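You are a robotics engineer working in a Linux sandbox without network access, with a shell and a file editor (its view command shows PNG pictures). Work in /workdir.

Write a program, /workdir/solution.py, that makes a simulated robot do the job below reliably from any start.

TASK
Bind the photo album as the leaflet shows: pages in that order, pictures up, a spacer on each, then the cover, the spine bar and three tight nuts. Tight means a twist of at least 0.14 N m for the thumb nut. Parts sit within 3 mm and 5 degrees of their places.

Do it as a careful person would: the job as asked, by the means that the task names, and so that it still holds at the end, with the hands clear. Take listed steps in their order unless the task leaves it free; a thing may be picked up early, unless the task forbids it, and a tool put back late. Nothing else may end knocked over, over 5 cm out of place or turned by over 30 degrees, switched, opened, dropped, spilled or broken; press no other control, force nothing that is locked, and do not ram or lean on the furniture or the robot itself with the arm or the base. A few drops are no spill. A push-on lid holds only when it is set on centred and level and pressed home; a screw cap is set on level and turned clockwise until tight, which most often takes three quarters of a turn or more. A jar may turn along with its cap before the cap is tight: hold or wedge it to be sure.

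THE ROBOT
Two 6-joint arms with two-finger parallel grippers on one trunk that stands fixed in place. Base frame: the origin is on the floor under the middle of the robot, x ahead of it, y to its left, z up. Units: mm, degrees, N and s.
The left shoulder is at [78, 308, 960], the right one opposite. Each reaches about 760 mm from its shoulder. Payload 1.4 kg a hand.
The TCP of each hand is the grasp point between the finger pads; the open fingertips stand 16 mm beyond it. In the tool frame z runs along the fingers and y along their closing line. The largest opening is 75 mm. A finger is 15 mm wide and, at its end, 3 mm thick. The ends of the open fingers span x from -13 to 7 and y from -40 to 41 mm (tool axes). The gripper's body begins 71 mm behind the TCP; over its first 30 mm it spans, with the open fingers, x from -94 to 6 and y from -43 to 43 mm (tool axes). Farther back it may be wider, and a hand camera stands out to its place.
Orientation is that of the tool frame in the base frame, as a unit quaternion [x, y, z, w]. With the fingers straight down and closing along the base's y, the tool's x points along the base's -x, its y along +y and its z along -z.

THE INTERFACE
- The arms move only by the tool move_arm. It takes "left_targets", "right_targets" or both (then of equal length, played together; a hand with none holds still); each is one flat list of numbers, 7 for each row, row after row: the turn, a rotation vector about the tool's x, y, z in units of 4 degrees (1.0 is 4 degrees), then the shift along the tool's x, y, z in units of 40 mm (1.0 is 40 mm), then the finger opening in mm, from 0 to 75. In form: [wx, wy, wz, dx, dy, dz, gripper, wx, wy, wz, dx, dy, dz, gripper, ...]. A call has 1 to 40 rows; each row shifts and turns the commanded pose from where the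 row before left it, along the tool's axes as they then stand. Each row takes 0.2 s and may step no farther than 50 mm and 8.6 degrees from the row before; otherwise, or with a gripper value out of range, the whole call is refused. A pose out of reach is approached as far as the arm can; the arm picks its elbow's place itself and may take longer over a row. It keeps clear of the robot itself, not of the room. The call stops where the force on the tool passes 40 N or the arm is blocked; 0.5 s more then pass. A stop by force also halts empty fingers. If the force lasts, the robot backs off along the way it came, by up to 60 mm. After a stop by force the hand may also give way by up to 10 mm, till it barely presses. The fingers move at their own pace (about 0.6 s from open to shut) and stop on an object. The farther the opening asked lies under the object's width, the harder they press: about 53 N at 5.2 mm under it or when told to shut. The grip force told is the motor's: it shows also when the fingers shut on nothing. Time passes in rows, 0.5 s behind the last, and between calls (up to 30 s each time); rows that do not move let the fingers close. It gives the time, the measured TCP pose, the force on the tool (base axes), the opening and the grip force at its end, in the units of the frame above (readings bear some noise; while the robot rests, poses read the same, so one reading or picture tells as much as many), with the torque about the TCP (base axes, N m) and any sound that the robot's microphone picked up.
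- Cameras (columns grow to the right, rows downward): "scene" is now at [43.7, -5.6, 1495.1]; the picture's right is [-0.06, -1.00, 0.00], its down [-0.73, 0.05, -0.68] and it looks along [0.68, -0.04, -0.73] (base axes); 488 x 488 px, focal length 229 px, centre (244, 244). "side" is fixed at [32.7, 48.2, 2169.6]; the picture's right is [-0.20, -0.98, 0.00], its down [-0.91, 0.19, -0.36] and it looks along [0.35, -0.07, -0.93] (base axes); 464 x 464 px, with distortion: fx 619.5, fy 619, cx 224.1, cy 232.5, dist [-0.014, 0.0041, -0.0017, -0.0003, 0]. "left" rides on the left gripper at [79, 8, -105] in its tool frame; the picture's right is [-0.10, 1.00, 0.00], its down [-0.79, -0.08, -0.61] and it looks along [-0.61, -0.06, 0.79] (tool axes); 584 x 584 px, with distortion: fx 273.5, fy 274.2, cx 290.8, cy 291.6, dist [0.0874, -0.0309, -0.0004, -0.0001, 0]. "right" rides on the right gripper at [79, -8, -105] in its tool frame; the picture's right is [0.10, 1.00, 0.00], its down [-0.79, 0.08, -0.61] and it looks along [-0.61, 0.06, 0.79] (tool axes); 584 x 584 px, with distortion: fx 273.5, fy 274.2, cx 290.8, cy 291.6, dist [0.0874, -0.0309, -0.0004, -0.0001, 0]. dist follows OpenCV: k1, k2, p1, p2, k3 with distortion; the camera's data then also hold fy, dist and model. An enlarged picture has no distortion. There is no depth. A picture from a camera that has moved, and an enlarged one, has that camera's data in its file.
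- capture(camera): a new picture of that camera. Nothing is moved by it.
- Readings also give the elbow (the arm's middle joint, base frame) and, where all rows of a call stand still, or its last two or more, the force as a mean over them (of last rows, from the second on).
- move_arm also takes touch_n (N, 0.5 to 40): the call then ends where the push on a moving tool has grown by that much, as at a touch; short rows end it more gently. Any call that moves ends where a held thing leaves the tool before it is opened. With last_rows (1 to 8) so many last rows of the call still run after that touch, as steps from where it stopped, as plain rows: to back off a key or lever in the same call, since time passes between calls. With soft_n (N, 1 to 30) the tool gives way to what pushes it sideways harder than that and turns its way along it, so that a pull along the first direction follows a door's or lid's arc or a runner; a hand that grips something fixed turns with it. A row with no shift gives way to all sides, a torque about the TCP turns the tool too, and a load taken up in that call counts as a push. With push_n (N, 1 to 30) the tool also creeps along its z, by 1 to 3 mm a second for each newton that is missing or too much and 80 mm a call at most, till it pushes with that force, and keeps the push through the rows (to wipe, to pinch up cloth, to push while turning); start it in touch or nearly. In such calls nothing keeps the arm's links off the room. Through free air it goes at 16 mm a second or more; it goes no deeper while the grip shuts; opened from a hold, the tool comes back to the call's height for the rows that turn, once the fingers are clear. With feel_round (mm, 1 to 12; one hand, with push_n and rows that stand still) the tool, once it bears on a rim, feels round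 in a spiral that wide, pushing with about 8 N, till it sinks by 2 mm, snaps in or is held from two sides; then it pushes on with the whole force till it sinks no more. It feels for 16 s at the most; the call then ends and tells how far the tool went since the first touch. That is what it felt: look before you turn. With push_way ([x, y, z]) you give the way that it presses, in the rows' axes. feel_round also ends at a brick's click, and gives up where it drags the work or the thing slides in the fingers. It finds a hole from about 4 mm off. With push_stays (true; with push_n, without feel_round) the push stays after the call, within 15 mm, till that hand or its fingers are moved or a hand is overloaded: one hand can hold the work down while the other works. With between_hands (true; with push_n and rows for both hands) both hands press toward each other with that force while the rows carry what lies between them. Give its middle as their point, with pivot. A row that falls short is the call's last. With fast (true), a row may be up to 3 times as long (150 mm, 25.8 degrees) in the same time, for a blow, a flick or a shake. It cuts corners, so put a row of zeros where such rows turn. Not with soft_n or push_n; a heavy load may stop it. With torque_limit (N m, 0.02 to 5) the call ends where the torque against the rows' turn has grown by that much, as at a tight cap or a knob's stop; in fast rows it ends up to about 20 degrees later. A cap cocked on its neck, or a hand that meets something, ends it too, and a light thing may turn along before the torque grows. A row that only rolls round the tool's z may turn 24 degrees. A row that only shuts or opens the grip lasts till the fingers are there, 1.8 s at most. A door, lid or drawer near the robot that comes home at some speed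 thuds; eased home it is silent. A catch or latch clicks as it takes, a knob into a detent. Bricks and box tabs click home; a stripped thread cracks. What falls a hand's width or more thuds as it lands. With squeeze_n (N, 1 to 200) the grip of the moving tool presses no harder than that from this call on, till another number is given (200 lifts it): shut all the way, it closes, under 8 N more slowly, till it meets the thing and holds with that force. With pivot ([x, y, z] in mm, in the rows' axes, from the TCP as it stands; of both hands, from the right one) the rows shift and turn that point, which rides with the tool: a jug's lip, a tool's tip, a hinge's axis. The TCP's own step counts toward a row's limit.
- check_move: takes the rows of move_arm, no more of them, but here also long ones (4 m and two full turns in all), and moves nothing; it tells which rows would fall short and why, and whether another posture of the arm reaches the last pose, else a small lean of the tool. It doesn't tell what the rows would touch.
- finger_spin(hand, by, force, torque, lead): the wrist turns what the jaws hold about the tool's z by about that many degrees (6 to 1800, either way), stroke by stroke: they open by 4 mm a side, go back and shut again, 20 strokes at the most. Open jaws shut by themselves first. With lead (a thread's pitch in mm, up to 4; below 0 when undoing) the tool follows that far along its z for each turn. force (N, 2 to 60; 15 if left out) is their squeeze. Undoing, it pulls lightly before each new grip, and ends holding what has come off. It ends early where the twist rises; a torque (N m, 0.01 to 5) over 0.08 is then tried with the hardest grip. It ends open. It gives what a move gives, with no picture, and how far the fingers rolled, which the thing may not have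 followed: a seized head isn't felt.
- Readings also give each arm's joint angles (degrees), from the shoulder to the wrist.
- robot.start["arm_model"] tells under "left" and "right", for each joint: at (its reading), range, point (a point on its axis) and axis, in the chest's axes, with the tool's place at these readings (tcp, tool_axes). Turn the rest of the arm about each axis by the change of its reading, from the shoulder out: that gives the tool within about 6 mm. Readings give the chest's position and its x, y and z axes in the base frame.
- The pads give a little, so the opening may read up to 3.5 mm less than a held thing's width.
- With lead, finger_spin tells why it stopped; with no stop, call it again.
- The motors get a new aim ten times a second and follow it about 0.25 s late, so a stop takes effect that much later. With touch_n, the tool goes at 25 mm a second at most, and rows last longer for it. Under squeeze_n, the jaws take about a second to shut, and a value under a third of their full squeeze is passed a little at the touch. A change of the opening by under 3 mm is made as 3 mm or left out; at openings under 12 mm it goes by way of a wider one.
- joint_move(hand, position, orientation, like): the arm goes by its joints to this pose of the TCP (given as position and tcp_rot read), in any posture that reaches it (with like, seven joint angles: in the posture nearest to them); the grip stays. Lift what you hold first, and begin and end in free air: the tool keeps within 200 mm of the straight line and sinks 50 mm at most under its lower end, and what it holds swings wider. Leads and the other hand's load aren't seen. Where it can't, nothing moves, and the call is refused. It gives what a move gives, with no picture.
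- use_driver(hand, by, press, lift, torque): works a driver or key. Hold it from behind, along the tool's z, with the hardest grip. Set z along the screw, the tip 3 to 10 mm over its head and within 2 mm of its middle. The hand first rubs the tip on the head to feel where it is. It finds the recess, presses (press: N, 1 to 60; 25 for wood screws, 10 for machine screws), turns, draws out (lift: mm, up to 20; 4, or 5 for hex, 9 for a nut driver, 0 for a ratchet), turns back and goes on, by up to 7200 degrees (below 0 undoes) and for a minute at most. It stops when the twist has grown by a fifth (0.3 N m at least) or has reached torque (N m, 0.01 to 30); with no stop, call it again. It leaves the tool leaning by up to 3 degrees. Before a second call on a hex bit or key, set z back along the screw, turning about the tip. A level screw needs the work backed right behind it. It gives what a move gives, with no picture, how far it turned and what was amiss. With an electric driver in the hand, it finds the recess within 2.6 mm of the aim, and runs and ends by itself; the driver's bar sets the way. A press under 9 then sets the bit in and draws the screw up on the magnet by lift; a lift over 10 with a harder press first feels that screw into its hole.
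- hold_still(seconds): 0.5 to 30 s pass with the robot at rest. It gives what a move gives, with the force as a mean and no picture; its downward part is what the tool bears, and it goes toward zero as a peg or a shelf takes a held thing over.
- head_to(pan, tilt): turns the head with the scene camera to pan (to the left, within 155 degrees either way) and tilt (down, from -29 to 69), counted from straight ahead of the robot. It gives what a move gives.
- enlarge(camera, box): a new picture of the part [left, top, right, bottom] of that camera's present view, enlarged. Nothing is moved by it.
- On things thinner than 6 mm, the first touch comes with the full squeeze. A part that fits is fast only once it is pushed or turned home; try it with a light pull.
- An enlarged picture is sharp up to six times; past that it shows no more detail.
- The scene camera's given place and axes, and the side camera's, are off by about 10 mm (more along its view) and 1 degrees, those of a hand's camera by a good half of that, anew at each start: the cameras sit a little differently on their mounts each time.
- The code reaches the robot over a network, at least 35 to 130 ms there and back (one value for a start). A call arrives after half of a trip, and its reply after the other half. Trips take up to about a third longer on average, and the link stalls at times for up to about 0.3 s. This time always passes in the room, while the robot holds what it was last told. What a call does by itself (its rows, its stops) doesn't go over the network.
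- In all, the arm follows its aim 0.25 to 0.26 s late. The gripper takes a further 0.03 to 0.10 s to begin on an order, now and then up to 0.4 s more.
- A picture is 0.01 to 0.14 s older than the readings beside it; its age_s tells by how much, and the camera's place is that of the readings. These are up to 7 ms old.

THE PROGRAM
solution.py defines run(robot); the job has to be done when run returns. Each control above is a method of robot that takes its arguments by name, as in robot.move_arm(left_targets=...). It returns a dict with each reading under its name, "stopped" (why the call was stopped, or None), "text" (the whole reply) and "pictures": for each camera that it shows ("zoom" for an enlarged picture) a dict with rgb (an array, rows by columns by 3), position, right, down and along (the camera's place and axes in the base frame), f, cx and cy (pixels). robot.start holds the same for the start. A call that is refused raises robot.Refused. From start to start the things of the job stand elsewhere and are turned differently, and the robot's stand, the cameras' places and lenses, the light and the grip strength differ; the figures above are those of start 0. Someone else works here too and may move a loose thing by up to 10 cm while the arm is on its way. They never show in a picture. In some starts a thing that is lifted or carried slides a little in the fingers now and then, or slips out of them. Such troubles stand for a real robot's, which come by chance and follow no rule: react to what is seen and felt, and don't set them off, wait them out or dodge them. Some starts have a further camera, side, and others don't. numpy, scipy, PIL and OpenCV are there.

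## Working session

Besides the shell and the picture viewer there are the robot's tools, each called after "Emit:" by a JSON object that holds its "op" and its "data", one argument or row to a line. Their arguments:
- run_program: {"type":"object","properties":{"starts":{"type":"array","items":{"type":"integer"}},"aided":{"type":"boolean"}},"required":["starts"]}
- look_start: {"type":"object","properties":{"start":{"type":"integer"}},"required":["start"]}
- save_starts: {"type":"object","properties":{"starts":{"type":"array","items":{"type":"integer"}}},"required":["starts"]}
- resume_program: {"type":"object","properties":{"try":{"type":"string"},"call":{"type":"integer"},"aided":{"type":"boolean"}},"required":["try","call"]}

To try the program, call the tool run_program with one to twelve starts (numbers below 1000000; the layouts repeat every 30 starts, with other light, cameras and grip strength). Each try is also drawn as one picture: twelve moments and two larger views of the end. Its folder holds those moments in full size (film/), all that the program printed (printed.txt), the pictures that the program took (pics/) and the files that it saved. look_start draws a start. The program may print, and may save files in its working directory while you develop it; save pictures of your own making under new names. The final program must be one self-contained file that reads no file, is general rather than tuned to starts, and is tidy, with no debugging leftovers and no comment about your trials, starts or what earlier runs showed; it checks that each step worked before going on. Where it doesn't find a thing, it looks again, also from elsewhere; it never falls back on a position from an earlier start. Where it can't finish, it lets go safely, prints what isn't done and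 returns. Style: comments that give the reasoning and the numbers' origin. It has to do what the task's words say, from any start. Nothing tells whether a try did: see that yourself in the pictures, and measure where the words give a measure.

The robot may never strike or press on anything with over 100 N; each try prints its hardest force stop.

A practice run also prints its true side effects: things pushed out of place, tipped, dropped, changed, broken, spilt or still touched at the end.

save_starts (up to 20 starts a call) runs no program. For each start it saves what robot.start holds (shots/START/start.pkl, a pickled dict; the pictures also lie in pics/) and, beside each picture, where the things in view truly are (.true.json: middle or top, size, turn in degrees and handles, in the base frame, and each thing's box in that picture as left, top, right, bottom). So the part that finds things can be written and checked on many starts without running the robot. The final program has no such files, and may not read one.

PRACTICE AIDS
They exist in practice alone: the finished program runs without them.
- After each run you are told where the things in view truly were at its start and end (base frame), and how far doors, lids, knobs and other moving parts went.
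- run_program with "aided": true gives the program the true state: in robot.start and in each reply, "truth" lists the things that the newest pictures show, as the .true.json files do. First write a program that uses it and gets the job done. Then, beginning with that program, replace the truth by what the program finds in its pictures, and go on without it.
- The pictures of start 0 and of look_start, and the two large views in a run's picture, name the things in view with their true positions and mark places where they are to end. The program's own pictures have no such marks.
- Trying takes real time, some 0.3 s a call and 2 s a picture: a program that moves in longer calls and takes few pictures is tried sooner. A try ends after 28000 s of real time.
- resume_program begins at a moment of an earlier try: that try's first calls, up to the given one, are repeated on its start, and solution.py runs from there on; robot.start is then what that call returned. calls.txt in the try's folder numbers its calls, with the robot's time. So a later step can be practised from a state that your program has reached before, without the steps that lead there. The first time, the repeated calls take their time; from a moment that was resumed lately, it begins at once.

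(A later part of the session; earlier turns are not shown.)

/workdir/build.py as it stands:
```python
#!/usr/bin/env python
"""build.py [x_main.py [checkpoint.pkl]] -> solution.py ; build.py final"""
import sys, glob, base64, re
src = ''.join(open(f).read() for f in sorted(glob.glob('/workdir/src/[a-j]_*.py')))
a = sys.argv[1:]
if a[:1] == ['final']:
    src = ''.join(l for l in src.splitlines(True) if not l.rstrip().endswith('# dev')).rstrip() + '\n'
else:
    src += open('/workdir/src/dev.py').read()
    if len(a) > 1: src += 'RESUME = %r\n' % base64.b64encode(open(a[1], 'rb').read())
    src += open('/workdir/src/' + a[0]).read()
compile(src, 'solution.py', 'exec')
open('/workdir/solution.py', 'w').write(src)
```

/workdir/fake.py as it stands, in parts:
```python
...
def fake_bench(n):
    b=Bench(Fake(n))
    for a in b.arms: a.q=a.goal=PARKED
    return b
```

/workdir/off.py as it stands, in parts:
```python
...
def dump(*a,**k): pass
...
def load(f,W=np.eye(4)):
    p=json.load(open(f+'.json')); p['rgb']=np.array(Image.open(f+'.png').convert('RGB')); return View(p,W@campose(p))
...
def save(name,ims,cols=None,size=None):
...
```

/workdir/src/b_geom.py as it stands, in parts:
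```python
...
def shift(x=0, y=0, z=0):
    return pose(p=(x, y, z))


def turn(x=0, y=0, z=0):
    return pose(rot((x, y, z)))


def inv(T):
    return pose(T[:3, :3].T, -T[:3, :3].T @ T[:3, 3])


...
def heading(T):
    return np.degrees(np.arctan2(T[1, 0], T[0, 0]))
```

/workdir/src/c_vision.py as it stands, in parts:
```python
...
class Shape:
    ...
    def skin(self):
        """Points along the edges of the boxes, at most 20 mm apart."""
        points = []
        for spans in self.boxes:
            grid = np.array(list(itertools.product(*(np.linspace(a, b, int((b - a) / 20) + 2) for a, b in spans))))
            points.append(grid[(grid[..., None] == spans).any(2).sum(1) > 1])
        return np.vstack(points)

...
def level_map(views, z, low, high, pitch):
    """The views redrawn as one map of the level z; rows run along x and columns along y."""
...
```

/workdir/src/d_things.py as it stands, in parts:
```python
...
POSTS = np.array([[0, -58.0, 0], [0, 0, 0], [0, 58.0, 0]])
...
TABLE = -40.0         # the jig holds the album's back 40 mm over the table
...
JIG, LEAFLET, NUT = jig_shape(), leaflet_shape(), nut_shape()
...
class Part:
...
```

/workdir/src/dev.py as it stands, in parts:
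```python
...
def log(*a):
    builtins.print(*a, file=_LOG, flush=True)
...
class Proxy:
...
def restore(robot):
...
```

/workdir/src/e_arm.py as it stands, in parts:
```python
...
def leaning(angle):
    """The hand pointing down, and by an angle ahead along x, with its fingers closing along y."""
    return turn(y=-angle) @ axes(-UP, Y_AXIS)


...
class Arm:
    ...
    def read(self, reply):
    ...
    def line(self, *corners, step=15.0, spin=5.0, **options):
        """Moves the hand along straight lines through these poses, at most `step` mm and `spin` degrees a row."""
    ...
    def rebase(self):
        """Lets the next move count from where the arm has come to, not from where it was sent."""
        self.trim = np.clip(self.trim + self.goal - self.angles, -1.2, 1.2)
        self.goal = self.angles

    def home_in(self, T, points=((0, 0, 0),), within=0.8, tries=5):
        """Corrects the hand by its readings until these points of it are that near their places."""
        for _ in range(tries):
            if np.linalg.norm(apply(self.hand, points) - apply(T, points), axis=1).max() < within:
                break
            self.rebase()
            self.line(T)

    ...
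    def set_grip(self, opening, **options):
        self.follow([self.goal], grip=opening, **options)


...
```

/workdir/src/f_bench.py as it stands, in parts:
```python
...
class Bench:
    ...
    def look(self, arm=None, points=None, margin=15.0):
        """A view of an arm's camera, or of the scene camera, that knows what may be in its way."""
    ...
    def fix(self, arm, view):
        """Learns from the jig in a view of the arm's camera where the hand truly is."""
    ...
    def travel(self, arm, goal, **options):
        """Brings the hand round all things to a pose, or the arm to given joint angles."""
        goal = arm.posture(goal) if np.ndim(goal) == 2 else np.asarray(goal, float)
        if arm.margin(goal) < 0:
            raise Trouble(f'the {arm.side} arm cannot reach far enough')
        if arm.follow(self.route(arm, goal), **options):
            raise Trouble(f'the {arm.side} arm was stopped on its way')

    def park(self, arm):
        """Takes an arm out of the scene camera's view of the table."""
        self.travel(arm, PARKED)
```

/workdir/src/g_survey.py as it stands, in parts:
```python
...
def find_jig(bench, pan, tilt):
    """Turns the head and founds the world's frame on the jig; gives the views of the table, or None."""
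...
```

```bash
cd /workdir; ./lg | grep -v '^  fix' | cut -c1-170
```

```text
/workdir/runs/028_start6

  locate nut [0.61] [ 0.03 -0.    0.   -2.27 -0.27 -0.28] [0.28 0.28 0.01 0.3  0.75 0.47] #1
at grasp [-0.11 -0.17  0.04 -0.59 -0.49 -0.27] [ 0.3 -0.3  1.2]
shut 19.2 16.1 [-0.3  -0.01 -0.38 -1.54 -0.86 -1.57] [ 1.7 -0.6  0.1]
  locate nut [0.74] [-0.16 -0.28  0.   -1.26  0.25  0.13] [0.54 0.57 0.01 0.37 0.89 0.26] #2
  locate nut [0.79] [ 0.14  0.09  0.    0.03  0.04 -0.04] [0.56 0.51 0.01 0.79 0.16 0.22] #4
hover [ 0.43  0.07 69.01] F [ 2.  -1.2 -0.8] T [ 0.    0.02 -0.06] 19.2 16.2 [([544.0, 10.0, 856.0], -164.0, 0)] []
  locate nut [0.81] [ 0.04  0.03  0.   -0.02 -0.02  0.03] [0.55 0.51 0.01 0.78 0.16 0.21] #6
hover [-0.1  -0.75 59.42] F [1.1 0.2 1. ] T [0.03 0.04 0.05] 19.2 16.4 [([544.0, 9.0, 846.0], -165.0, 0)] []
peck 0 2 [-0.64  0.09 51.52] F [ 1.3 -0.1  2.1] T [0.01 0.05 0.  ] 19.2 16.0 [([543.0, 10.0, 839.0], -165.0, 0)] []
peck 0 -5 [ 0.04  0.23 45.43] F [-5.2  5.3  0.6] T [ 0.04 -0.03  0.04] 19.2 16.3 [([544.0, 10.0, 833.0], -165.0, 0)] []
deeper [-0.03  0.36 44.95] F [-1.5 -0.5  2. ] T [ 0.01  0.13 -0.02] 19.2 16.0 [([544.0, 10.0, 833.0], -165.0, 0)] [] #7
seated [-0.02  0.35 45.03] F [ 0.1 -0.2  1.7] T [-0.01  0.1  -0.04] 19.2 16.1 [([544.0, 10.0, 833.0], -165.0, 0)] []
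stroke 0 [-0.6  -1.13 44.3 ] F [-8.7  2.2 -2.2] T [ 0.03 -0.02  0.07] 19.2 16.0 [([544.0, 10.0, 832.0], 96.0, 0)] []
  locate nut [0.78] [-0.01 -0.06 -0.   -0.27 -0.1   0.61] [0.56 0.52 0.01 0.77 0.17 0.21] #9
open [-0.26 -0.1  45.64] F [-2.3  1.1  0. ] T [0.01 0.05 0.01] 28.3 0.1 [([544.0, 10.0, 832.0], 96.0, 0)] []
stroke 1 [-0.41 -1.35 44.58] F [-10.4   2.8  -1. ] T [-0.03 -0.04  0.1 ] 19.0 16.1 [([544.0, 10.0, 832.0], -4.0, 0)] []
  locate nut [0.8] [-0.06 -0.15 -0.   -0.14 -0.13 -0.37] [0.55 0.52 0.01 0.77 0.16 0.2 ] #11
open [-0.13 -0.14 45.28] F [0.1 0.8 0.4] T [ 0.03  0.03 -0.03] 28.1 0.3 [([544.0, 10.0, 832.0], -4.0, 0)] []
stroke 2 [-0.5   0.39 40.84] F [-8.1  2.  -0.2] T [ 0.03 -0.13  0.08] 19.0 17.3 [([544.0, 10.0, 832.0], -103.0, 0)] []
  locate nut [0.8] [-0.12 -0.02 -0.   -0.55 -0.1  -0.29] [0.55 0.51 0.01 0.77 0.16 0.21] #13
open [-0.55 -0.12 44.99] F [-0.8  0.6  0.6] T [-0.02 -0.01 -0.06] 28.1 0.0 [([544.0, 10.0, 832.0], -103.0, 0)] []
stroke 3 [-0.59  0.63 43.6 ] F [-13.7   4.5   0.1] T [ 0.04 -0.19  0.08] 19.2 17.5 [([544.0, 10.0, 832.0], 158.0, 0)] []
  locate nut [0.79] [-0.07 -0.07 -0.   -0.33 -0.11 -0.24] [0.56 0.52 0.01 0.77 0.17 0.22] #15
open [-0.32 -0.12 44.75] F [-1.1  2.3  0. ] T [-0.01  0.   -0.02] 28.3 0.1 [([544.0, 10.0, 832.0], 158.0, 0)] []
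stroke 4 [ 0.4  -0.48 45.54] F [10.2 -4.4 -0.2] T [ 0.1  -0.03  0.06] 19.0 15.9 [([544.0, 10.0, 831.0], 57.0, 0)] []
  locate nut [0.79] [-0.14 -0.11  0.   -0.13 -0.05 -0.12] [0.55 0.52 0.01 0.78 0.17 0.21] #17
open [-0.12 -0.06 44.63] F [-0.7  0.4  0.3] T [ 0.02 -0.02 -0.04] 28.1 0.1 [([544.0, 10.0, 831.0], 57.0, 0)] []
stroke 5 [-0.26  1.3  41.12] F [-13.3   3.1  -0.9] T [ 0.   -0.13  0.04] 19.0 17.5 [([544.0, 10.0, 831.0], -42.0, 0)] []
stroke 6 [-1.04  2.19 39.63] F [-13.    3.9  -2.4] T [ 0.03 -0.16  0.1 ] 19.4 16.4 [([544.0, 10.0, 832.0], -141.0, 0)] []
stroke 7 [ 0.76 -0.84 44.38] F [11.  -4.4  0.2] T [0.16 0.   0.08] 19.2 16.5 [([545.0, 11.0, 830.0], 118.0, 0)] []
stroke 8 [-0.13  0.22 42.99] F [-9.5  2.2 -0.4] T [ 0.02 -0.14  0.14] 19.0 17.3 [([544.0, 11.0, 830.0], 18.0, 0)] []
  locate nut [0.8] [-0.05  0.05  0.   -0.14  0.06 -0.26] [0.55 0.52 0.01 0.77 0.16 0.21] #19
open [-0.14  0.06 43.53] F [-1.   1.2  0.6] T [ 0.   -0.02 -0.04] 28.1 0.0 [([544.0, 11.0, 830.0], 18.0, 0)] []
stroke 9 [-0.07  1.86 40.73] F [-13.3   4.2  -0.1] T [-0.01 -0.12  0.1 ] 19.2 17.7 [([545.0, 11.0, 830.0], -81.0, 0)] []
stroke 10 [ 0.22 -1.05 42.04] F [-11.4   3.4  -0.2] T [-0.03 -0.11  0.07] 19.0 16.5 [([545.0, 11.0, 830.0], 178.0, 0)] []
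stroke 11 [-0.08 -1.8  43.83] F [-9.9  2.5 -0.5] T [-0.06 -0.11  0.1 ] 18.7 16.0 [([544.0, 11.0, 829.0], 78.0, 0)] []
stroke 12 [-0.32  1.54 40.43] F [-12.9   4.5   0. ] T [-0.02 -0.17  0.07] 19.2 17.0 [([544.0, 10.0, 829.0], -21.0, 0)] []
  locate nut [0.81] [-0.14 -0.02 -0.   -0.25 -0.05 -0.15] [0.54 0.51 0.01 0.76 0.16 0.2 ] #21
open [-0.24 -0.06 42.54] F [-1.6  1.8  0. ] T [-0.05  0.   -0.03] 28.3 0.0 [([544.0, 10.0, 829.0], -21.0, 0)] []
stroke 13 [ 0.24  0.44 39.7 ] F [-7.4  2.   0.4] T [-0.02 -0.1   0.07] 19.2 16.3 [([545.0, 11.0, 829.0], -121.0, 0)] []
stroke 14 [ 0.33  1.54 39.53] F [-11.9   3.    0.5] T [ 0.11 -0.13  0.09] 19.0 16.6 [([545.0, 10.0, 829.0], 139.0, 0)] []
stroke 15 [ 0.13  1.07 39.39] F [-11.    2.9  -0.7] T [ 0.04 -0.14  0.11] 19.2 16.6 [([545.0, 11.0, 828.0], 41.0, 0)] []
stroke 16 [ 0.11  1.03 39.78] F [-11.3   2.6  -0.2] T [-0.03 -0.16  0.1 ] 19.2 16.9 [([545.0, 11.0, 828.0], -59.0, 0)] []
  locate nut [0.8] [-0.04  0.02 -0.   -0.12  0.   -0.36] [0.56 0.52 0.01 0.76 0.17 0.23] #23
open [-0.12 -0.   41.34] F [ 0.9 -1.   0.9] T [0.   0.02 0.  ] 28.3 0.1 [([545.0, 11.0, 828.0], -59.0, 0)] []
stroke 17 [-0.03  0.76 38.51] F [-11.3   3.3  -0.2] T [ 0.02 -0.13  0.12] 19.0 17.3 [([545.0, 11.0, 828.0], -159.0, 0)] []
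stroke 18 [ 0.46  0.81 38.71] F [-11.1   2.9  -0.5] T [ 0.11 -0.13  0.12] 19.2 17.1 [([545.0, 11.0, 828.0], 102.0, 0)] []
stroke 19 [ 0.15  0.05 38.8 ] F [ 6.2 -2.3 -0.7] T [-0.01 -0.01  0.04] 19.2 17.1 [([545.0, 11.0, 827.0], 2.0, 0)] []
stroke 20 [ 0.49 -0.92 39.66] F [ 1.4 -2.3  0.3] T [-0.05 -0.11  0.04] 19.0 17.1 [([545.0, 11.0, 827.0], -99.0, 0)] []
  locate nut [0.79] [-0.09  0.01 -0.   -0.08 -0.06 -0.22] [0.56 0.52 0.01 0.77 0.16 0.22] #25
open [-0.08 -0.07 40.28] F [ 0.1 -0.4  1. ] T [ 0.03  0.07 -0.03] 27.8 0.0 [([545.0, 11.0, 827.0], -99.0, 0)] []
stroke 21 [ 0.33 -2.28 40.62] F [ 6.  -3.2 -0.2] T [ 0.04 -0.04  0.17] 18.7 17.2 [([544.0, 11.0, 828.0], -159.0, 1)] []
stroke 22 [-0.77 -1.57 38.36] F [ 1.3  0.1 -1.1] T [-0.02  0.07  0.05] 19.0 15.6 [([544.0, 11.0, 830.0], -165.0, 2)] []
stroke 23 [ 0.47 -1.85 39.77] F [-5.7  1.2 -0.3] T [ 0.06 -0.12  0.08] 18.7 16.7 [([545.0, 11.0, 827.0], -165.0, 0)] []
stroke 24 [ 0.3  -1.28 38.61] F [-13.    2.6  -0.9] T [ 0.02 -0.1   0.13] 18.7 17.5 [([545.0, 11.0, 827.0], -165.0, 0)] []
  locate nut [0.8] [-0.04  0.01 -0.    0.17  0.1   0.46] [0.55 0.51 0.01 0.77 0.16 0.21] #27
open [ 0.17  0.09 39.9 ] F [0.4 0.2 0.4] T [ 0.03 -0.01  0.01] 27.8 0.1 [([545.0, 11.0, 827.0], -165.0, 0)] []
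stroke 25 [ 0.61 -1.09 39.  ] F [-7.1  1.7 -1.9] T [ 0.02 -0.1   0.13] 19.0 16.8 [([545.0, 11.0, 828.0], -165.0, 1)] []
stroke 26 [ 0.6  -1.21 39.38] F [-12.7   3.8  -0.4] T [ 0.03 -0.12  0.13] 19.0 16.8 [([545.0, 11.0, 827.0], -165.0, 1)] []
stroke 27 [ 0.68 -1.42 39.12] F [-4.8  0.5 -0.5] T [ 0.   -0.14  0.09] 18.7 17.2 [([545.0, 11.0, 827.0], -165.0, 0)] []
stroke 28 [ 0.5  -2.06 39.55] F [-7.3  0.5  0.5] T [ 0.03 -0.07  0.12] 19.0 16.8 [([545.0, 11.0, 827.0], -165.0, 0)] []
  locate nut [0.8] [-0.01 -0.01 -0.    0.19  0.09  0.95] [0.55 0.52 0.01 0.76 0.16 0.21] #29
open [ 0.19  0.09 40.01] F [-1.1  1.3  0.8] T [-0.02 -0.01 -0.03] 27.8 0.1 [([545.0, 11.0, 827.0], -165.0, 0)] []
stroke 29 [ 0.29 -1.61 39.31] F [-6.   1.  -0.4] T [ 0.05 -0.11  0.08] 19.0 15.8 [([545.0, 11.0, 827.0], -165.0, 0)] []
stroke 30 [ 0.61 -2.23 40.45] F [-6.7  2.1  0.9] T [ 0.02 -0.05  0.11] 19.0 17.1 [([545.0, 11.0, 827.0], -165.0, 0)] []
stroke 31 [-0.88 -1.67 39.25] F [-9.4  2.2 -1.1] T [-0.04 -0.05  0.1 ] 19.0 16.2 [([543.0, 10.0, 829.0], -165.0, 2)] []
stroke 32 [-0.44 -0.61 37.63] F [-10.4   3.   -0.7] T [ 0.04 -0.06  0.13] 19.0 16.6 [([544.0, 11.0, 830.0], -165.0, 2)] []
  locate nut [0.8] [-0.05  0.03 -0.   -0.01  0.12  0.84] [0.55 0.51 0.01 0.78 0.16 0.21] #31
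open [-0.01  0.11 40.  ] F [0.3 0.8 1.1] T [-0.02 -0.02 -0.04] 27.8 0.1 [([544.0, 10.0, 827.0], -165.0, 0)] []
stroke 33 [ 0.48 -1.43 39.65] F [-0.7 -1.3 -1.5] T [ 0.06 -0.07  0.12] 18.7 16.7 [([545.0, 11.0, 828.0], -165.0, 1)] [] #32
```

```bash
cd /workdir; tail -3 runs/028_start6/calls.txt | cut -c1-150; cat > src/x6.py <<'E'
def nut_grip(heading, lean=40):
    return shift(z=10) @ turn(z=heading) @ leaning(lean) @ shift(1, 0, -12)
def truth(robot):
    return [(t['name'][:9], t['centre'], t['yaw'], t['tilt']) + tuple((k, v) for k, v in t.items() if k not in ('name', 'centre', 'yaw', 'tilt', 'size', 'foot_top_z', 'box')) for t in robot.last.get('truth', []) if 'nut' in t['name']][:1]
def run(robot):
    robot = Proxy(robot)
    try:
        bench, order = restore(robot)
        arm = bench.left
        arm.read(robot.hold_still(seconds=0.5)); arm.aim, arm.goal = arm.reading, arm.q
        log(truth(robot))
        nut = Part('nut', NUT, shift(z=40))
        def hand(h, dz=0): return shift(z=40 + dz) @ nut_grip(h)
        def report(tag): log(tag, 'h %.0f' % heading(arm.hand @ inv(nut_grip(0))), (arm.hand @ inv(nut_grip(0)))[:3, 3], 'F', arm.force, 'T', arm.torque, arm.opening, arm.reply['left_grip_force'], truth(robot), arm.reply['stopped'], [l for l in arm.reply['text'].splitlines() if 'sound' in l or 'hear' in l])
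        A, B = 0, -60
        arm.grip = 30
        bench.travel(arm, hand(A, 25))
        bench.fix(arm, bench.look(arm, np.vstack([POSTS + (0, 0, 70), POSTS]), margin=15))
        for sq, lim in TESTS:
            arm.rebase(); arm.line(hand(A, 1)); arm.home_in(hand(A, 1), within=1.5)
            arm.set_grip(0, squeeze_n=sq)
            report('shut %s %s' % (sq, lim))
            arm.line(*[hand(a, -3) for a in np.linspace(A, B, 13)[1:]], step=40, spin=7.9, **(dict(torque_limit=lim) if lim else {}))
            report('  turned')
            if arm.reply['stopped'] and sq == 35 and lim == .15: log(arm.reply['text'])
            arm.set_grip(29)
            report('  open')
            h = heading(arm.hand @ inv(nut_grip(0)))
            arm.line(*[hand(a, 1) for a in np.linspace(h, A, 9)[1:]], step=40, spin=7.9)
        arm.line(shift(z=40) @ arm.hand); bench.park(arm)
        dump('scene', bench.look(points=JIG.skin(), margin=25))
    except Exception:
        log(traceback.format_exc())
TESTS = [(20,0.06),(20,0.1),(20,0.15),(20,0.2),(35,0.15),(35,0.2),(35,0.3),(200,0.2),(200,0.3),(200,0.45),(200,0.7),(200, None)]
E
python build.py x6.py runs/021_start6/cp_ready.pkl
```

```text
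290 488.3 s move_arm
291 496.3 s move_arm
292 496.4 s enlarge
```

Emit:
{"op": "resume_program", "data": {
  "try": "028_start6",
  "call": 290,
  "aided": true
}}

```text
start 6: the program ran to its end; ended at 607 s after 76 calls; force stops 0; side effects: none; picture: runs/029_start6/film.png
truly, at the start (base frame, mm): purple album page middle [470.0, -245.0, 824.0], turned 90.0 degrees; spacer strip middle [480.0, 173.0, 756.0], turned -90.0 degrees; blue album page middle [470.0, -347.0, 824.0], turned 90.0 degrees; spacer strip middle [480.0, 217.0, 756.0], turned -90.0 degrees; green album page middle [470.0, -177.0, 824.0], turned 90.0 degrees; spacer strip middle [480.0, 261.0, 756.0], turned -90.0 degrees; yellow album page middle [470.0, -313.0, 824.0], turned 90.0 degrees; spacer strip middle [480.0, 305.0, 756.0], turned -90.0 degrees; orange album page middle [470.0, -381.0, 824.0], turned 90.0 degrees; spacer strip middle [480.0, 349.0, 756.0], turned -90.0 degrees; red album page middle [470.0, -211.0, 824.0], turned 90.0 degrees; spacer strip middle [480.0, 393.0, 756.0], turned -90.0 degrees; album front cover middle [470.0, -280.0, 818.0], turned 90.0 degrees; spine bar middle [480.0, 437.0, 758.0], turned -90.0 degrees; thumb nut middle [328.0, 101.0, 747.0], turned 76.0 degrees; thumb nut middle [384.0, 3.0, 747.0], turned 29.0 degrees
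truly, at the end (base frame, mm): purple album page middle [470.0, -245.0, 824.0], turned 90.0 degrees; spacer strip middle [480.0, 173.0, 756.0], turned -90.0 degrees; blue album page middle [470.0, -347.0, 824.0], turned 90.0 degrees; spacer strip middle [480.0, 217.0, 756.0], turned -90.0 degrees; green album page middle [470.0, -177.0, 824.0], turned 90.0 degrees; spacer strip middle [480.0, 261.0, 756.0], turned -90.0 degrees; yellow album page middle [470.0, -313.0, 824.0], turned 90.0 degrees; spacer strip middle [480.0, 305.0, 756.0], turned -90.0 degrees; orange album page middle [470.0, -381.0, 824.0], turned 90.0 degrees; spacer strip middle [480.0, 349.0, 756.0], turned -90.0 degrees; red album page middle [470.0, -211.0, 824.0], turned 90.0 degrees; spacer strip middle [480.0, 393.0, 756.0], turned -90.0 degrees; album front cover middle [470.0, -280.0, 818.0], turned 90.0 degrees; spine bar middle [480.0, 437.0, 758.0], turned -90.0 degrees; thumb nut middle [544.0, 10.0, 827.0], turned -165.0 degrees; thumb nut middle [384.0, 3.0, 747.0], turned 29.0 degrees
```

```bash
cd /workdir; ./lg | grep -v '^  fix' | cut -c1-230
```

```text
/workdir/runs/029_start6

[('thumb nut', [544.0, 11.0, 827.0], -164.0, 0)]
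shut 20 0.06 h -0 [-0.93 -0.68 40.87] F [-7.   5.1 -0.1] T [-0.06 -0.12 -0.03] 18.7 17.3 [('thumb nut', [544.0, 10.0, 827.0], -165.0, 0)] None []
STOPPED left stopped in row 2 (left hand): the torque grew by the amount asked; the commanded pose is now the measured one [-3.8  4.  -0.3]
  turned h -2 [-1.34 -1.07 40.98] F [-3.8  4.  -0.3] T [ 0.   -0.06 -0.13] 18.7 17.4 [('thumb nut', [544.0, 11.0, 827.0], -164.0, 0)] stopped in row 2 (left hand): the torque grew by the amount asked; the commanded pose is now the
  open h -2 [-0.73 -1.53 42.71] F [-0.9  0.2 -0.2] T [-0.01  0.02 -0.03] 28.8 0.1 [('thumb nut', [544.0, 11.0, 827.0], -164.0, 0)] None []
shut 20 0.1 h -0 [-0.82 -0.39 38.52] F [ 0.5 -0.7  0.6] T [0.02 0.06 0.01] 19.0 18.1 [('thumb nut', [544.0, 10.0, 827.0], -164.0, 0)] None []
STOPPED left stopped in row 3 (left hand): the torque grew by the amount asked; the commanded pose is now the measured one [-2.5  3.3  0.5]
  turned h -3 [-1.08 -1.07 38.09] F [-2.5  3.3  0.5] T [-0.03 -0.08 -0.15] 19.0 18.5 [('thumb nut', [544.0, 11.0, 827.0], -164.0, 0)] stopped in row 3 (left hand): the torque grew by the amount asked; the commanded pose is now the
  open h -3 [-0.87 -1.46 39.56] F [-1.7  1.2  1.6] T [-0.02  0.   -0.05] 29.0 0.1 [('thumb nut', [544.0, 11.0, 827.0], -164.0, 0)] None []
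shut 20 0.15 h 0 [-0.15 -1.01 42.02] F [ 1.5 -0.9 -0.2] T [ 0.03 -0.07  0.02] 18.7 16.6 [('thumb nut', [544.0, 10.0, 827.0], -165.0, 0)] None []
  turned h -59 [ 1.21 -4.35 41.23] F [ 1.9 -3.7 -0.8] T [-0.02 -0.05  0.21] 18.7 18.1 [('thumb nut', [544.0, 10.0, 827.0], -165.0, 0)] None []
  open h -60 [ 0.24 -1.87 38.95] F [-2.6  0.2  0.5] T [-0.06 -0.02  0.01] 28.8 0.0 [('thumb nut', [544.0, 10.0, 827.0], -165.0, 0)] None []
shut 20 0.2 h 0 [ 0.54 -0.42 40.38] F [-2.5  2.7  1.2] T [-0.1   0.07 -0.08] 18.7 16.7 [('thumb nut', [544.0, 11.0, 827.0], -164.0, 0)] None []
  turned h -59 [ 0.77 -3.79 40.05] F [ 0.2 -2.   1.1] T [-0.07 -0.04  0.15] 18.7 17.5 [('thumb nut', [544.0, 10.0, 827.0], -165.0, 0)] None []
  open h -60 [-0.26 -2.71 38.69] F [-3.2  0.7 -0.8] T [-0.01  0.    0.06] 28.8 0.2 [('thumb nut', [544.0, 10.0, 827.0], -165.0, 0)] None []
shut 35 0.15 h 0 [-1.82 -0.05 39.94] F [-2.2  2.2  0.5] T [-0.01 -0.05 -0.04] 18.5 31.3 [('thumb nut', [544.0, 10.0, 827.0], -164.0, 0)] None []
STOPPED left stopped in row 2 (left hand): the torque grew by the amount asked; the commanded pose is now the measured one [-3.9  4.4 -1.2]
  turned h -2 [-1.92 -1.21 39.7 ] F [-3.9  4.4 -1.2] T [ 0.   -0.04 -0.18] 18.7 32.2 [('thumb nut', [544.0, 10.0, 827.0], -164.0, 0)] stopped in row 2 (left hand): the torque grew by the amount asked; the commanded pose is now the
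clock: 534.6
left_position: [533.2, 0.7, 850.2]
left_tcp_rot: [0.003, 0.93, -0.019, 0.367]
left_contact_force: [-3.9, 4.4, -1.2]
left_torque: [0.0, -0.04, -0.18]
left_opening: 18.7
left_grip_force: 32.2
left_joint angles: [36.8, 45.0, 0.0, 78.9, 18.1, 112.2, 28.6]
left_elbow: [225.1, 176.0, 1146.9]
right_position: [199.3, -481.6, 961.0]
right_tcp_rot: [0.002, 0.997, 0.055, -0.052]
right_contact_force: [0.2, 0.0, -0.5]
right_torque: [-0.05, 0.01, -0.03]
right_opening: 74.9
right_grip_force: 0.1
right_joint angles: [-45.0, 5.1, 0.0, 105.3, 78.3, 89.7, -44.7]
right_elbow: [91.1, -331.2, 1222.8]
left joints allow a turn about the tool's z of: [150.0, -90.0]
chest position: [0.0, -0.1, 959.9]
chest axes: [[1.0, 0.0, 0.0], [0.0, 1.0, 0.0], [0.0, 0.0, 1.0]]
head pan, tilt: [0.0, 55.1]
stopped in row 2 (left hand): the torque grew by the amount asked; the commanded pose is now the measured one
  open h -2 [-1.74 -0.98 40.22] F [-3.   4.2 -0.5] T [-0.03  0.01 -0.08] 28.6 0.1 [('thumb nut', [544.0, 10.0, 827.0], -164.0, 0)] None []
shut 35 0.2 h 0 [-0.48 -1.11 40.8 ] F [-2.7  2.5 -0.3] T [-0.02 -0.07  0.  ] 18.5 33.6 [('thumb nut', [544.0, 10.0, 827.0], -165.0, 0)] None []
STOPPED left stopped in row 3 (left hand): the torque grew by the amount asked; the commanded pose is now the measured one [-4.   3.5 -1. ]
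  turned h -2 [-0.51 -1.2  40.72] F [-4.   3.5 -1. ] T [-0.02 -0.05 -0.18] 18.7 33.6 [('thumb nut', [544.0, 10.0, 827.0], -164.0, 0)] stopped in row 3 (left hand): the torque grew by the amount asked; the commanded pose is now the
  open h -2 [ 0.05 -1.75 42.34] F [-7.2  5.6  0.1] T [-0.01 -0.03 -0.06] 28.6 0.0 [('thumb nut', [544.0, 10.0, 827.0], -164.0, 0)] None []
shut 35 0.3 h 0 [-0.32 -1.21 40.73] F [ 0.2 -0.9  1.5] T [ 0.07  0.08 -0.02] 18.5 33.9 [('thumb nut', [544.0, 10.0, 827.0], -164.0, 0)] None []
  turned h -59 [-0.25 -2.3  39.81] F [-4.7  1.  -0.8] T [-0.06 -0.02  0.2 ] 18.5 34.2 [('thumb nut', [544.0, 10.0, 827.0], -165.0, 0)] None []
  open h -60 [ 0.5  -1.52 40.09] F [-4.7  1.4  0.5] T [-0.06 -0.02  0.04] 29.3 0.1 [('thumb nut', [544.0, 10.0, 827.0], -165.0, 0)] None []
shut 200 0.2 h -0 [ 1.21 -0.58 40.46] F [-0.5  0.5 -0.1] T [-0.04  0.06  0.02] 18.2 59.0 [('thumb nut', [544.0, 10.0, 827.0], -165.0, 0)] None []
STOPPED left stopped in row 3 (left hand): the torque grew by the amount asked; the commanded pose is now the measured one [-3.5  2.8 -1.4]
  turned h -2 [ 1.44 -0.97 40.23] F [-3.5  2.8 -1.4] T [-0.05 -0.09 -0.1 ] 18.5 58.8 [('thumb nut', [544.0, 10.0, 827.0], -164.0, 0)] stopped in row 3 (left hand): the torque grew by the amount asked; the commanded pose is now the
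  open h -1 [ 1.58 -0.98 41.65] F [ 2.5 -0.9 -1.3] T [-0.06 -0.04 -0.08] 29.3 0.2 [('thumb nut', [544.0, 10.0, 827.0], -164.0, 0)] None []
shut 200 0.3 h -0 [-0.24 -0.63 43.5 ] F [ 3.4 -2.5  0.4] T [ 0.03 -0.09  0.05] 18.2 59.1 [('thumb nut', [544.0, 10.0, 827.0], -164.0, 0)] None []
STOPPED left stopped in row 3 (left hand): the torque grew by the amount asked; the commanded pose is now the measured one [-3.2  3.  -0.4]
  turned h -3 [-0.24 -1.32 42.43] F [-3.2  3.  -0.4] T [-0.02 -0.05 -0.08] 18.5 59.1 [('thumb nut', [544.0, 11.0, 827.0], -164.0, 0)] stopped in row 3 (left hand): the torque grew by the amount asked; the commanded pose is now the
  open h -3 [ 0.67 -0.94 44.47] F [-1.9  1.7  0.3] T [-0.05  0.01 -0.03] 29.3 0.0 [('thumb nut', [544.0, 11.0, 827.0], -164.0, 0)] None []
shut 200 0.45 h 0 [-0.93  0.07 40.47] F [-1.5  0.7  0.9] T [-0.03 -0.08  0.  ] 18.2 58.8 [('thumb nut', [544.0, 10.0, 827.0], -164.0, 0)] None []
  turned h -59 [-0.1  -1.53 39.89] F [ 5.5 -4.6  0.1] T [ 0.16 -0.06  0.32] 18.2 59.0 [('thumb nut', [544.0, 10.0, 827.0], -165.0, 0)] None []
  open h -60 [ 0.25 -1.23 39.32] F [-0.3 -0.6  0.6] T [0.02 0.05 0.01] 29.3 0.1 [('thumb nut', [544.0, 10.0, 827.0], -165.0, 0)] None []
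shut 200 0.7 h 0 [-0.1  -1.   39.39] F [ 2.8 -1.3 -0.4] T [ 0.03  0.02 -0.01] 18.2 59.2 [('thumb nut', [544.0, 10.0, 827.0], -165.0, 0)] None []
  turned h -59 [-0.46 -1.72 38.1 ] F [-10.1   4.3   0.2] T [-0.02 -0.19  0.23] 18.2 58.6 [('thumb nut', [544.0, 10.0, 827.0], -165.0, 0)] None []
  open h -59 [ 1.73  1.2  38.55] F [-0.7  0.4  0.3] T [ 0.04 -0.04  0.1 ] 29.3 0.0 [('thumb nut', [544.0, 10.0, 827.0], -165.0, 0)] None []
shut 200 None h 0 [-0.17 -0.83 40.48] F [ 1.  -0.5 -0.6] T [ 0.03 -0.01 -0.03] 18.2 58.9 [('thumb nut', [544.0, 10.0, 827.0], -164.0, 0)] None []
  turned h -59 [-0.34 -1.74 38.98] F [-10.9   3.9   0.7] T [ 0.03 -0.18  0.29] 18.2 58.3 [('thumb nut', [544.0, 10.0, 827.0], -165.0, 0)] None []
  open h -59 [ 0.1  -1.61 39.19] F [-2.9  1.4  0.1] T [ 0.02 -0.03  0.03] 29.3 0.1 [('thumb nut', [544.0, 10.0, 827.0], -165.0, 0)] None [] #2
```

```bash
cd /workdir; cat fake.py; ls runs; cat src/x5.py | head -40; python -c "
import pickle;print(pickle.load(open('nuts_true.pkl','rb')))"
```

```text
exec(open('/workdir/off.py').read())
class Fake:
    """serves scene pictures from a recorded mosaic"""
    def __init__(s,n):
        s.r=r=pickle.load(open(f'/workdir/runs/008_start{n}/rec.pkl','rb')); s.start=pickle.load(open(f'/workdir/shots/{n}/start.pkl','rb'))
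        s.src=sorted([r[k] for k in ('scene','tile0','tile1','tile2','jig','rack','leaf')],key=lambda d:d['f'])
    def pic(s,rgb,f,c):
        T=s.r['scene']['T']; return dict(rgb=rgb,f=f,cx=c[0],cy=c[1],position=T[:3,3],right=T[:3,0],down=T[:3,1],along=T[:3,2])
    def head_to(s,**k): pass
    def capture(s,camera): d=s.r['scene']; return dict(pictures=dict(scene=s.pic(d['rgb'],d['f'],d['c'])))
    def enlarge(s,camera,box):
        d=s.r['scene']; k=488/(box[2]-box[0]); f=d['f']*k; c=(d['c']-box[:2])*k
        u=(np.stack(np.meshgrid(np.arange(488)+.5,np.arange(488)+.5),-1)-c)/f; out=np.zeros((488,488,3),np.uint8)
        for d in s.src:
            p=(u*d['f']+d['c']-.5).astype(np.float32); ok=((p>=0)&(p<=487)).all(-1); out[ok]=cv2.remap(d['rgb'],p,None,cv2.INTER_CUBIC)[ok]
        return dict(pictures=dict(zoom=s.pic(out,f,c)))
def fake_bench(n):
    b=Bench(Fake(n))
    for a in b.arms: a.q=a.goal=PARKED
    return b
003_start5
004_start0
005_start0
006_start6
007_start0
007_start11
008_start0
008_start1
008_start2
008_start3
008_start4
008_start5
008_start6
008_start7
008_start8
008_start9
009_start1
009_start17
009_start6
010_start6
011_start6
012_start6
013_start6
014_start6
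015_start6
016_start1
017_start1
018_start6
019_start6
020_start6
021_start6
022_start6
023_start6
024_start6
025_start6
026_start6
027_start6
028_start6
029_start6
import re
def run(robot):
    robot = Proxy(robot)
    out = []
    try:
        arm = Arm(robot, 'right'); ch = arm.chain
        rng = np.random.default_rng(2); Arm(robot, 'left').follow([PARKED])
        q0 = arm.q
        def ok(q): return q is not None and np.minimum(q - ch.low, ch.high - q).min() > 2
        while len(out) < 400:
            kind = len(out) % 4
            R = turn(z=rng.uniform(-30, 60)) @ turn(y=rng.uniform(0, 25) if kind < 3 else rng.uniform(20, 90)) @ turn(x=rng.choice([0, 180, 90, 0]) + rng.uniform(-10, 10)) @ axes(X_AXIS, UP)
            if kind == 2: P, d = (rng.uniform(200, 420), rng.uniform(-200, 150), 1010), (0, 0, -7.0)
            elif kind == 3: P, d = (340, rng.uniform(-500, 150), rng.uniform(740, 850)), (-7.0, 0, 0)
            else: P, d = (490, rng.uniform(-200, 150), rng.uniform(780, 900)), (-7.0, 0, 0)
            q = ch.solve(shift(*P) @ R, np.array([40, 55, 110, -40, 120, 90 * np.sign(R[2, 1]) * min(1, 2 * abs(R[2, 1]))]))
            if not ok(q): continue
            mid = np.array([q[0], 25, 75, 20, 90, q[5] / 2])
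            qs = [q0 + (mid - q0) * k / 4 for k in range(1, 5)] + [mid + (q - mid) * k / 6 for k in range(1, 7)]
            for k in range(1, 31):
                q = ch.solve(shift(*(np.array(P) + k * np.array(d))) @ R, qs[-1])
                if not ok(q): break
                qs.append(q)
            if len(qs) < 24: continue
            rows = []; last = arm.reading
            for q in qs:
                T = ch.links(q)[0]; D = inv(last) @ T; last = T
                rows += [float(v) for v in (*rotvec(D[:3, :3]) / 4, *D[:3, 3] / 40, 10)]
            try: text = robot.check_move(right_targets=rows)['text']
            except robot.Refused as e: text = 'refused ' + str(e)
            out.append((np.array(qs), text))
    except Exception:
        log(traceback.format_exc())
    pickle.dump(out, open('probe.pkl', 'wb'))
{0: ((520, -40), [(-202, -11), (-125, -48)]), 1: ((420, -40), [(-156, 107), (-139, 50)]), 2: ((420, 10), [(-192, 203), (-164, 91)]), 3: ((420, -90), [(-247, 333), (-63, 483)]), 4: ((420, -40), [(-189, -58), (-125, 14)]), 5: ((520, 60), [(-252, 132), (-197, 50)]), 6: ((470, 10), [(-216, 91), (-160, -7)]), 7: ((470, -40), [(-237, 215), (-234, -82)]), 8: ((420, 10), [(-246, 242), (-198, 301)]), 9: ((470, 60), [(-295, 348), (-178, 304)]), 10: ((420, -40), [(-240, 35), (-218, 304)]), 11: ((520, 60), [(-227, 254), (-114, -3)]), 12: ((470, 60), [(-172, 16), (-107, 107)]), 13: ((520, 110), [(-140, 38), (-134, -29)]), 14: ((470, -40), [(-214, 102), (-207, -100)]), 15: ((470, -40), [(-196, 341), (39, 40)]), 16: ((470, 110), [(-219, -106), (-128, 3)]), 17: ((520, 10), [(-238, 129), (-193, 283)]), 18: ((470, 60), [(-273, 68), (-177, 9)]), 19: ((470, 110), [(-228, -72), (-158, 69)]), 20: ((520, -40), [(-247, -2), (-203, 183)]), 21: ((470, 60), [(-239, 376), (-143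, 3)]), 22: ((520, -40), [(-266, 273), (-123, -49)]), 23: ((420, 60), [(-290, 232), (-228, -14)]), 24: ((470, 60), [(-285, 227), (-124, 55)]), 25: ((470, 60), [(-184, 76), (-155, -30)]), 26: ((520, -40), [(-191, 151), (-151, 94)]), 27: ((470, 10), [(-273, -8), (61, 458)]), 28: ((520, 110), [(-177, -53), (-168, 518)]), 29: ((470, -40), [(-282, 53), (-236, -15)]), 30: ((520, -40), [(-202, -11), (-125, -48)]), 31: ((420, -40), [(-155, 107), (-139, 50)]), 32: ((420, 10), [(-192, 203), (-164, 91)]), 33: ((420, -90), [(-247, 333), (-63, 483)]), 34: ((420, -40), [(-189, -58), (-125, 14)]), 35: ((520, 60), [(-252, 132), (-197, 50)]), 36: ((470, 10), [(-216, 91), (-160, -7)]), 37: ((470, -40), [(-237, 215), (-234, -82)]), 38: ((420, 10), [(-246, 242), (-198, 301)]), 39: ((470, 60), [(-295, 348), (-178, 304)])}
```

```bash
cd /workdir; cat > /tmp/a.py <<'E'
exec(open('/workdir/fake.py').read())
ims=[]
for n in range(10):
    b=fake_bench(n); tiles=find_jig(b,0,55)
    im,ins=level_map(tiles,TABLE+14,(-350,-250),(150,650),1.5)
    ims.append(np.clip((np.exp(im)-12)*1.2,0,255).astype(np.uint8)[::-1,::-1])
save('m',ims,3)
E
rm -f v/m.png; python /tmp/a.py
```

```text
jig [0.54, 0.6, 0.62, 0.54, 0.51] 0.75
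jig [0.55, 0.63, 0.68, 0.58, 0.55] 0.78
jig [0.53, 0.6, 0.67, 0.6, 0.57] 0.75
jig [0.53, 0.6, 0.67, 0.61, 0.61] 0.81
jig [0.49, 0.55, 0.65, 0.65, 0.58] 0.78
jig [0.5, 0.56, 0.64, 0.63, 0.56] 0.68
jig [0.57, 0.66, 0.66, 0.57, 0.53] 0.75
jig [0.44, 0.53, 0.6, 0.66, 0.57] 0.77
jig [0.58, 0.67, 0.64, 0.57, 0.52] 0.77
jig [0.56, 0.63, 0.65, 0.58, 0.54] 0.74
```

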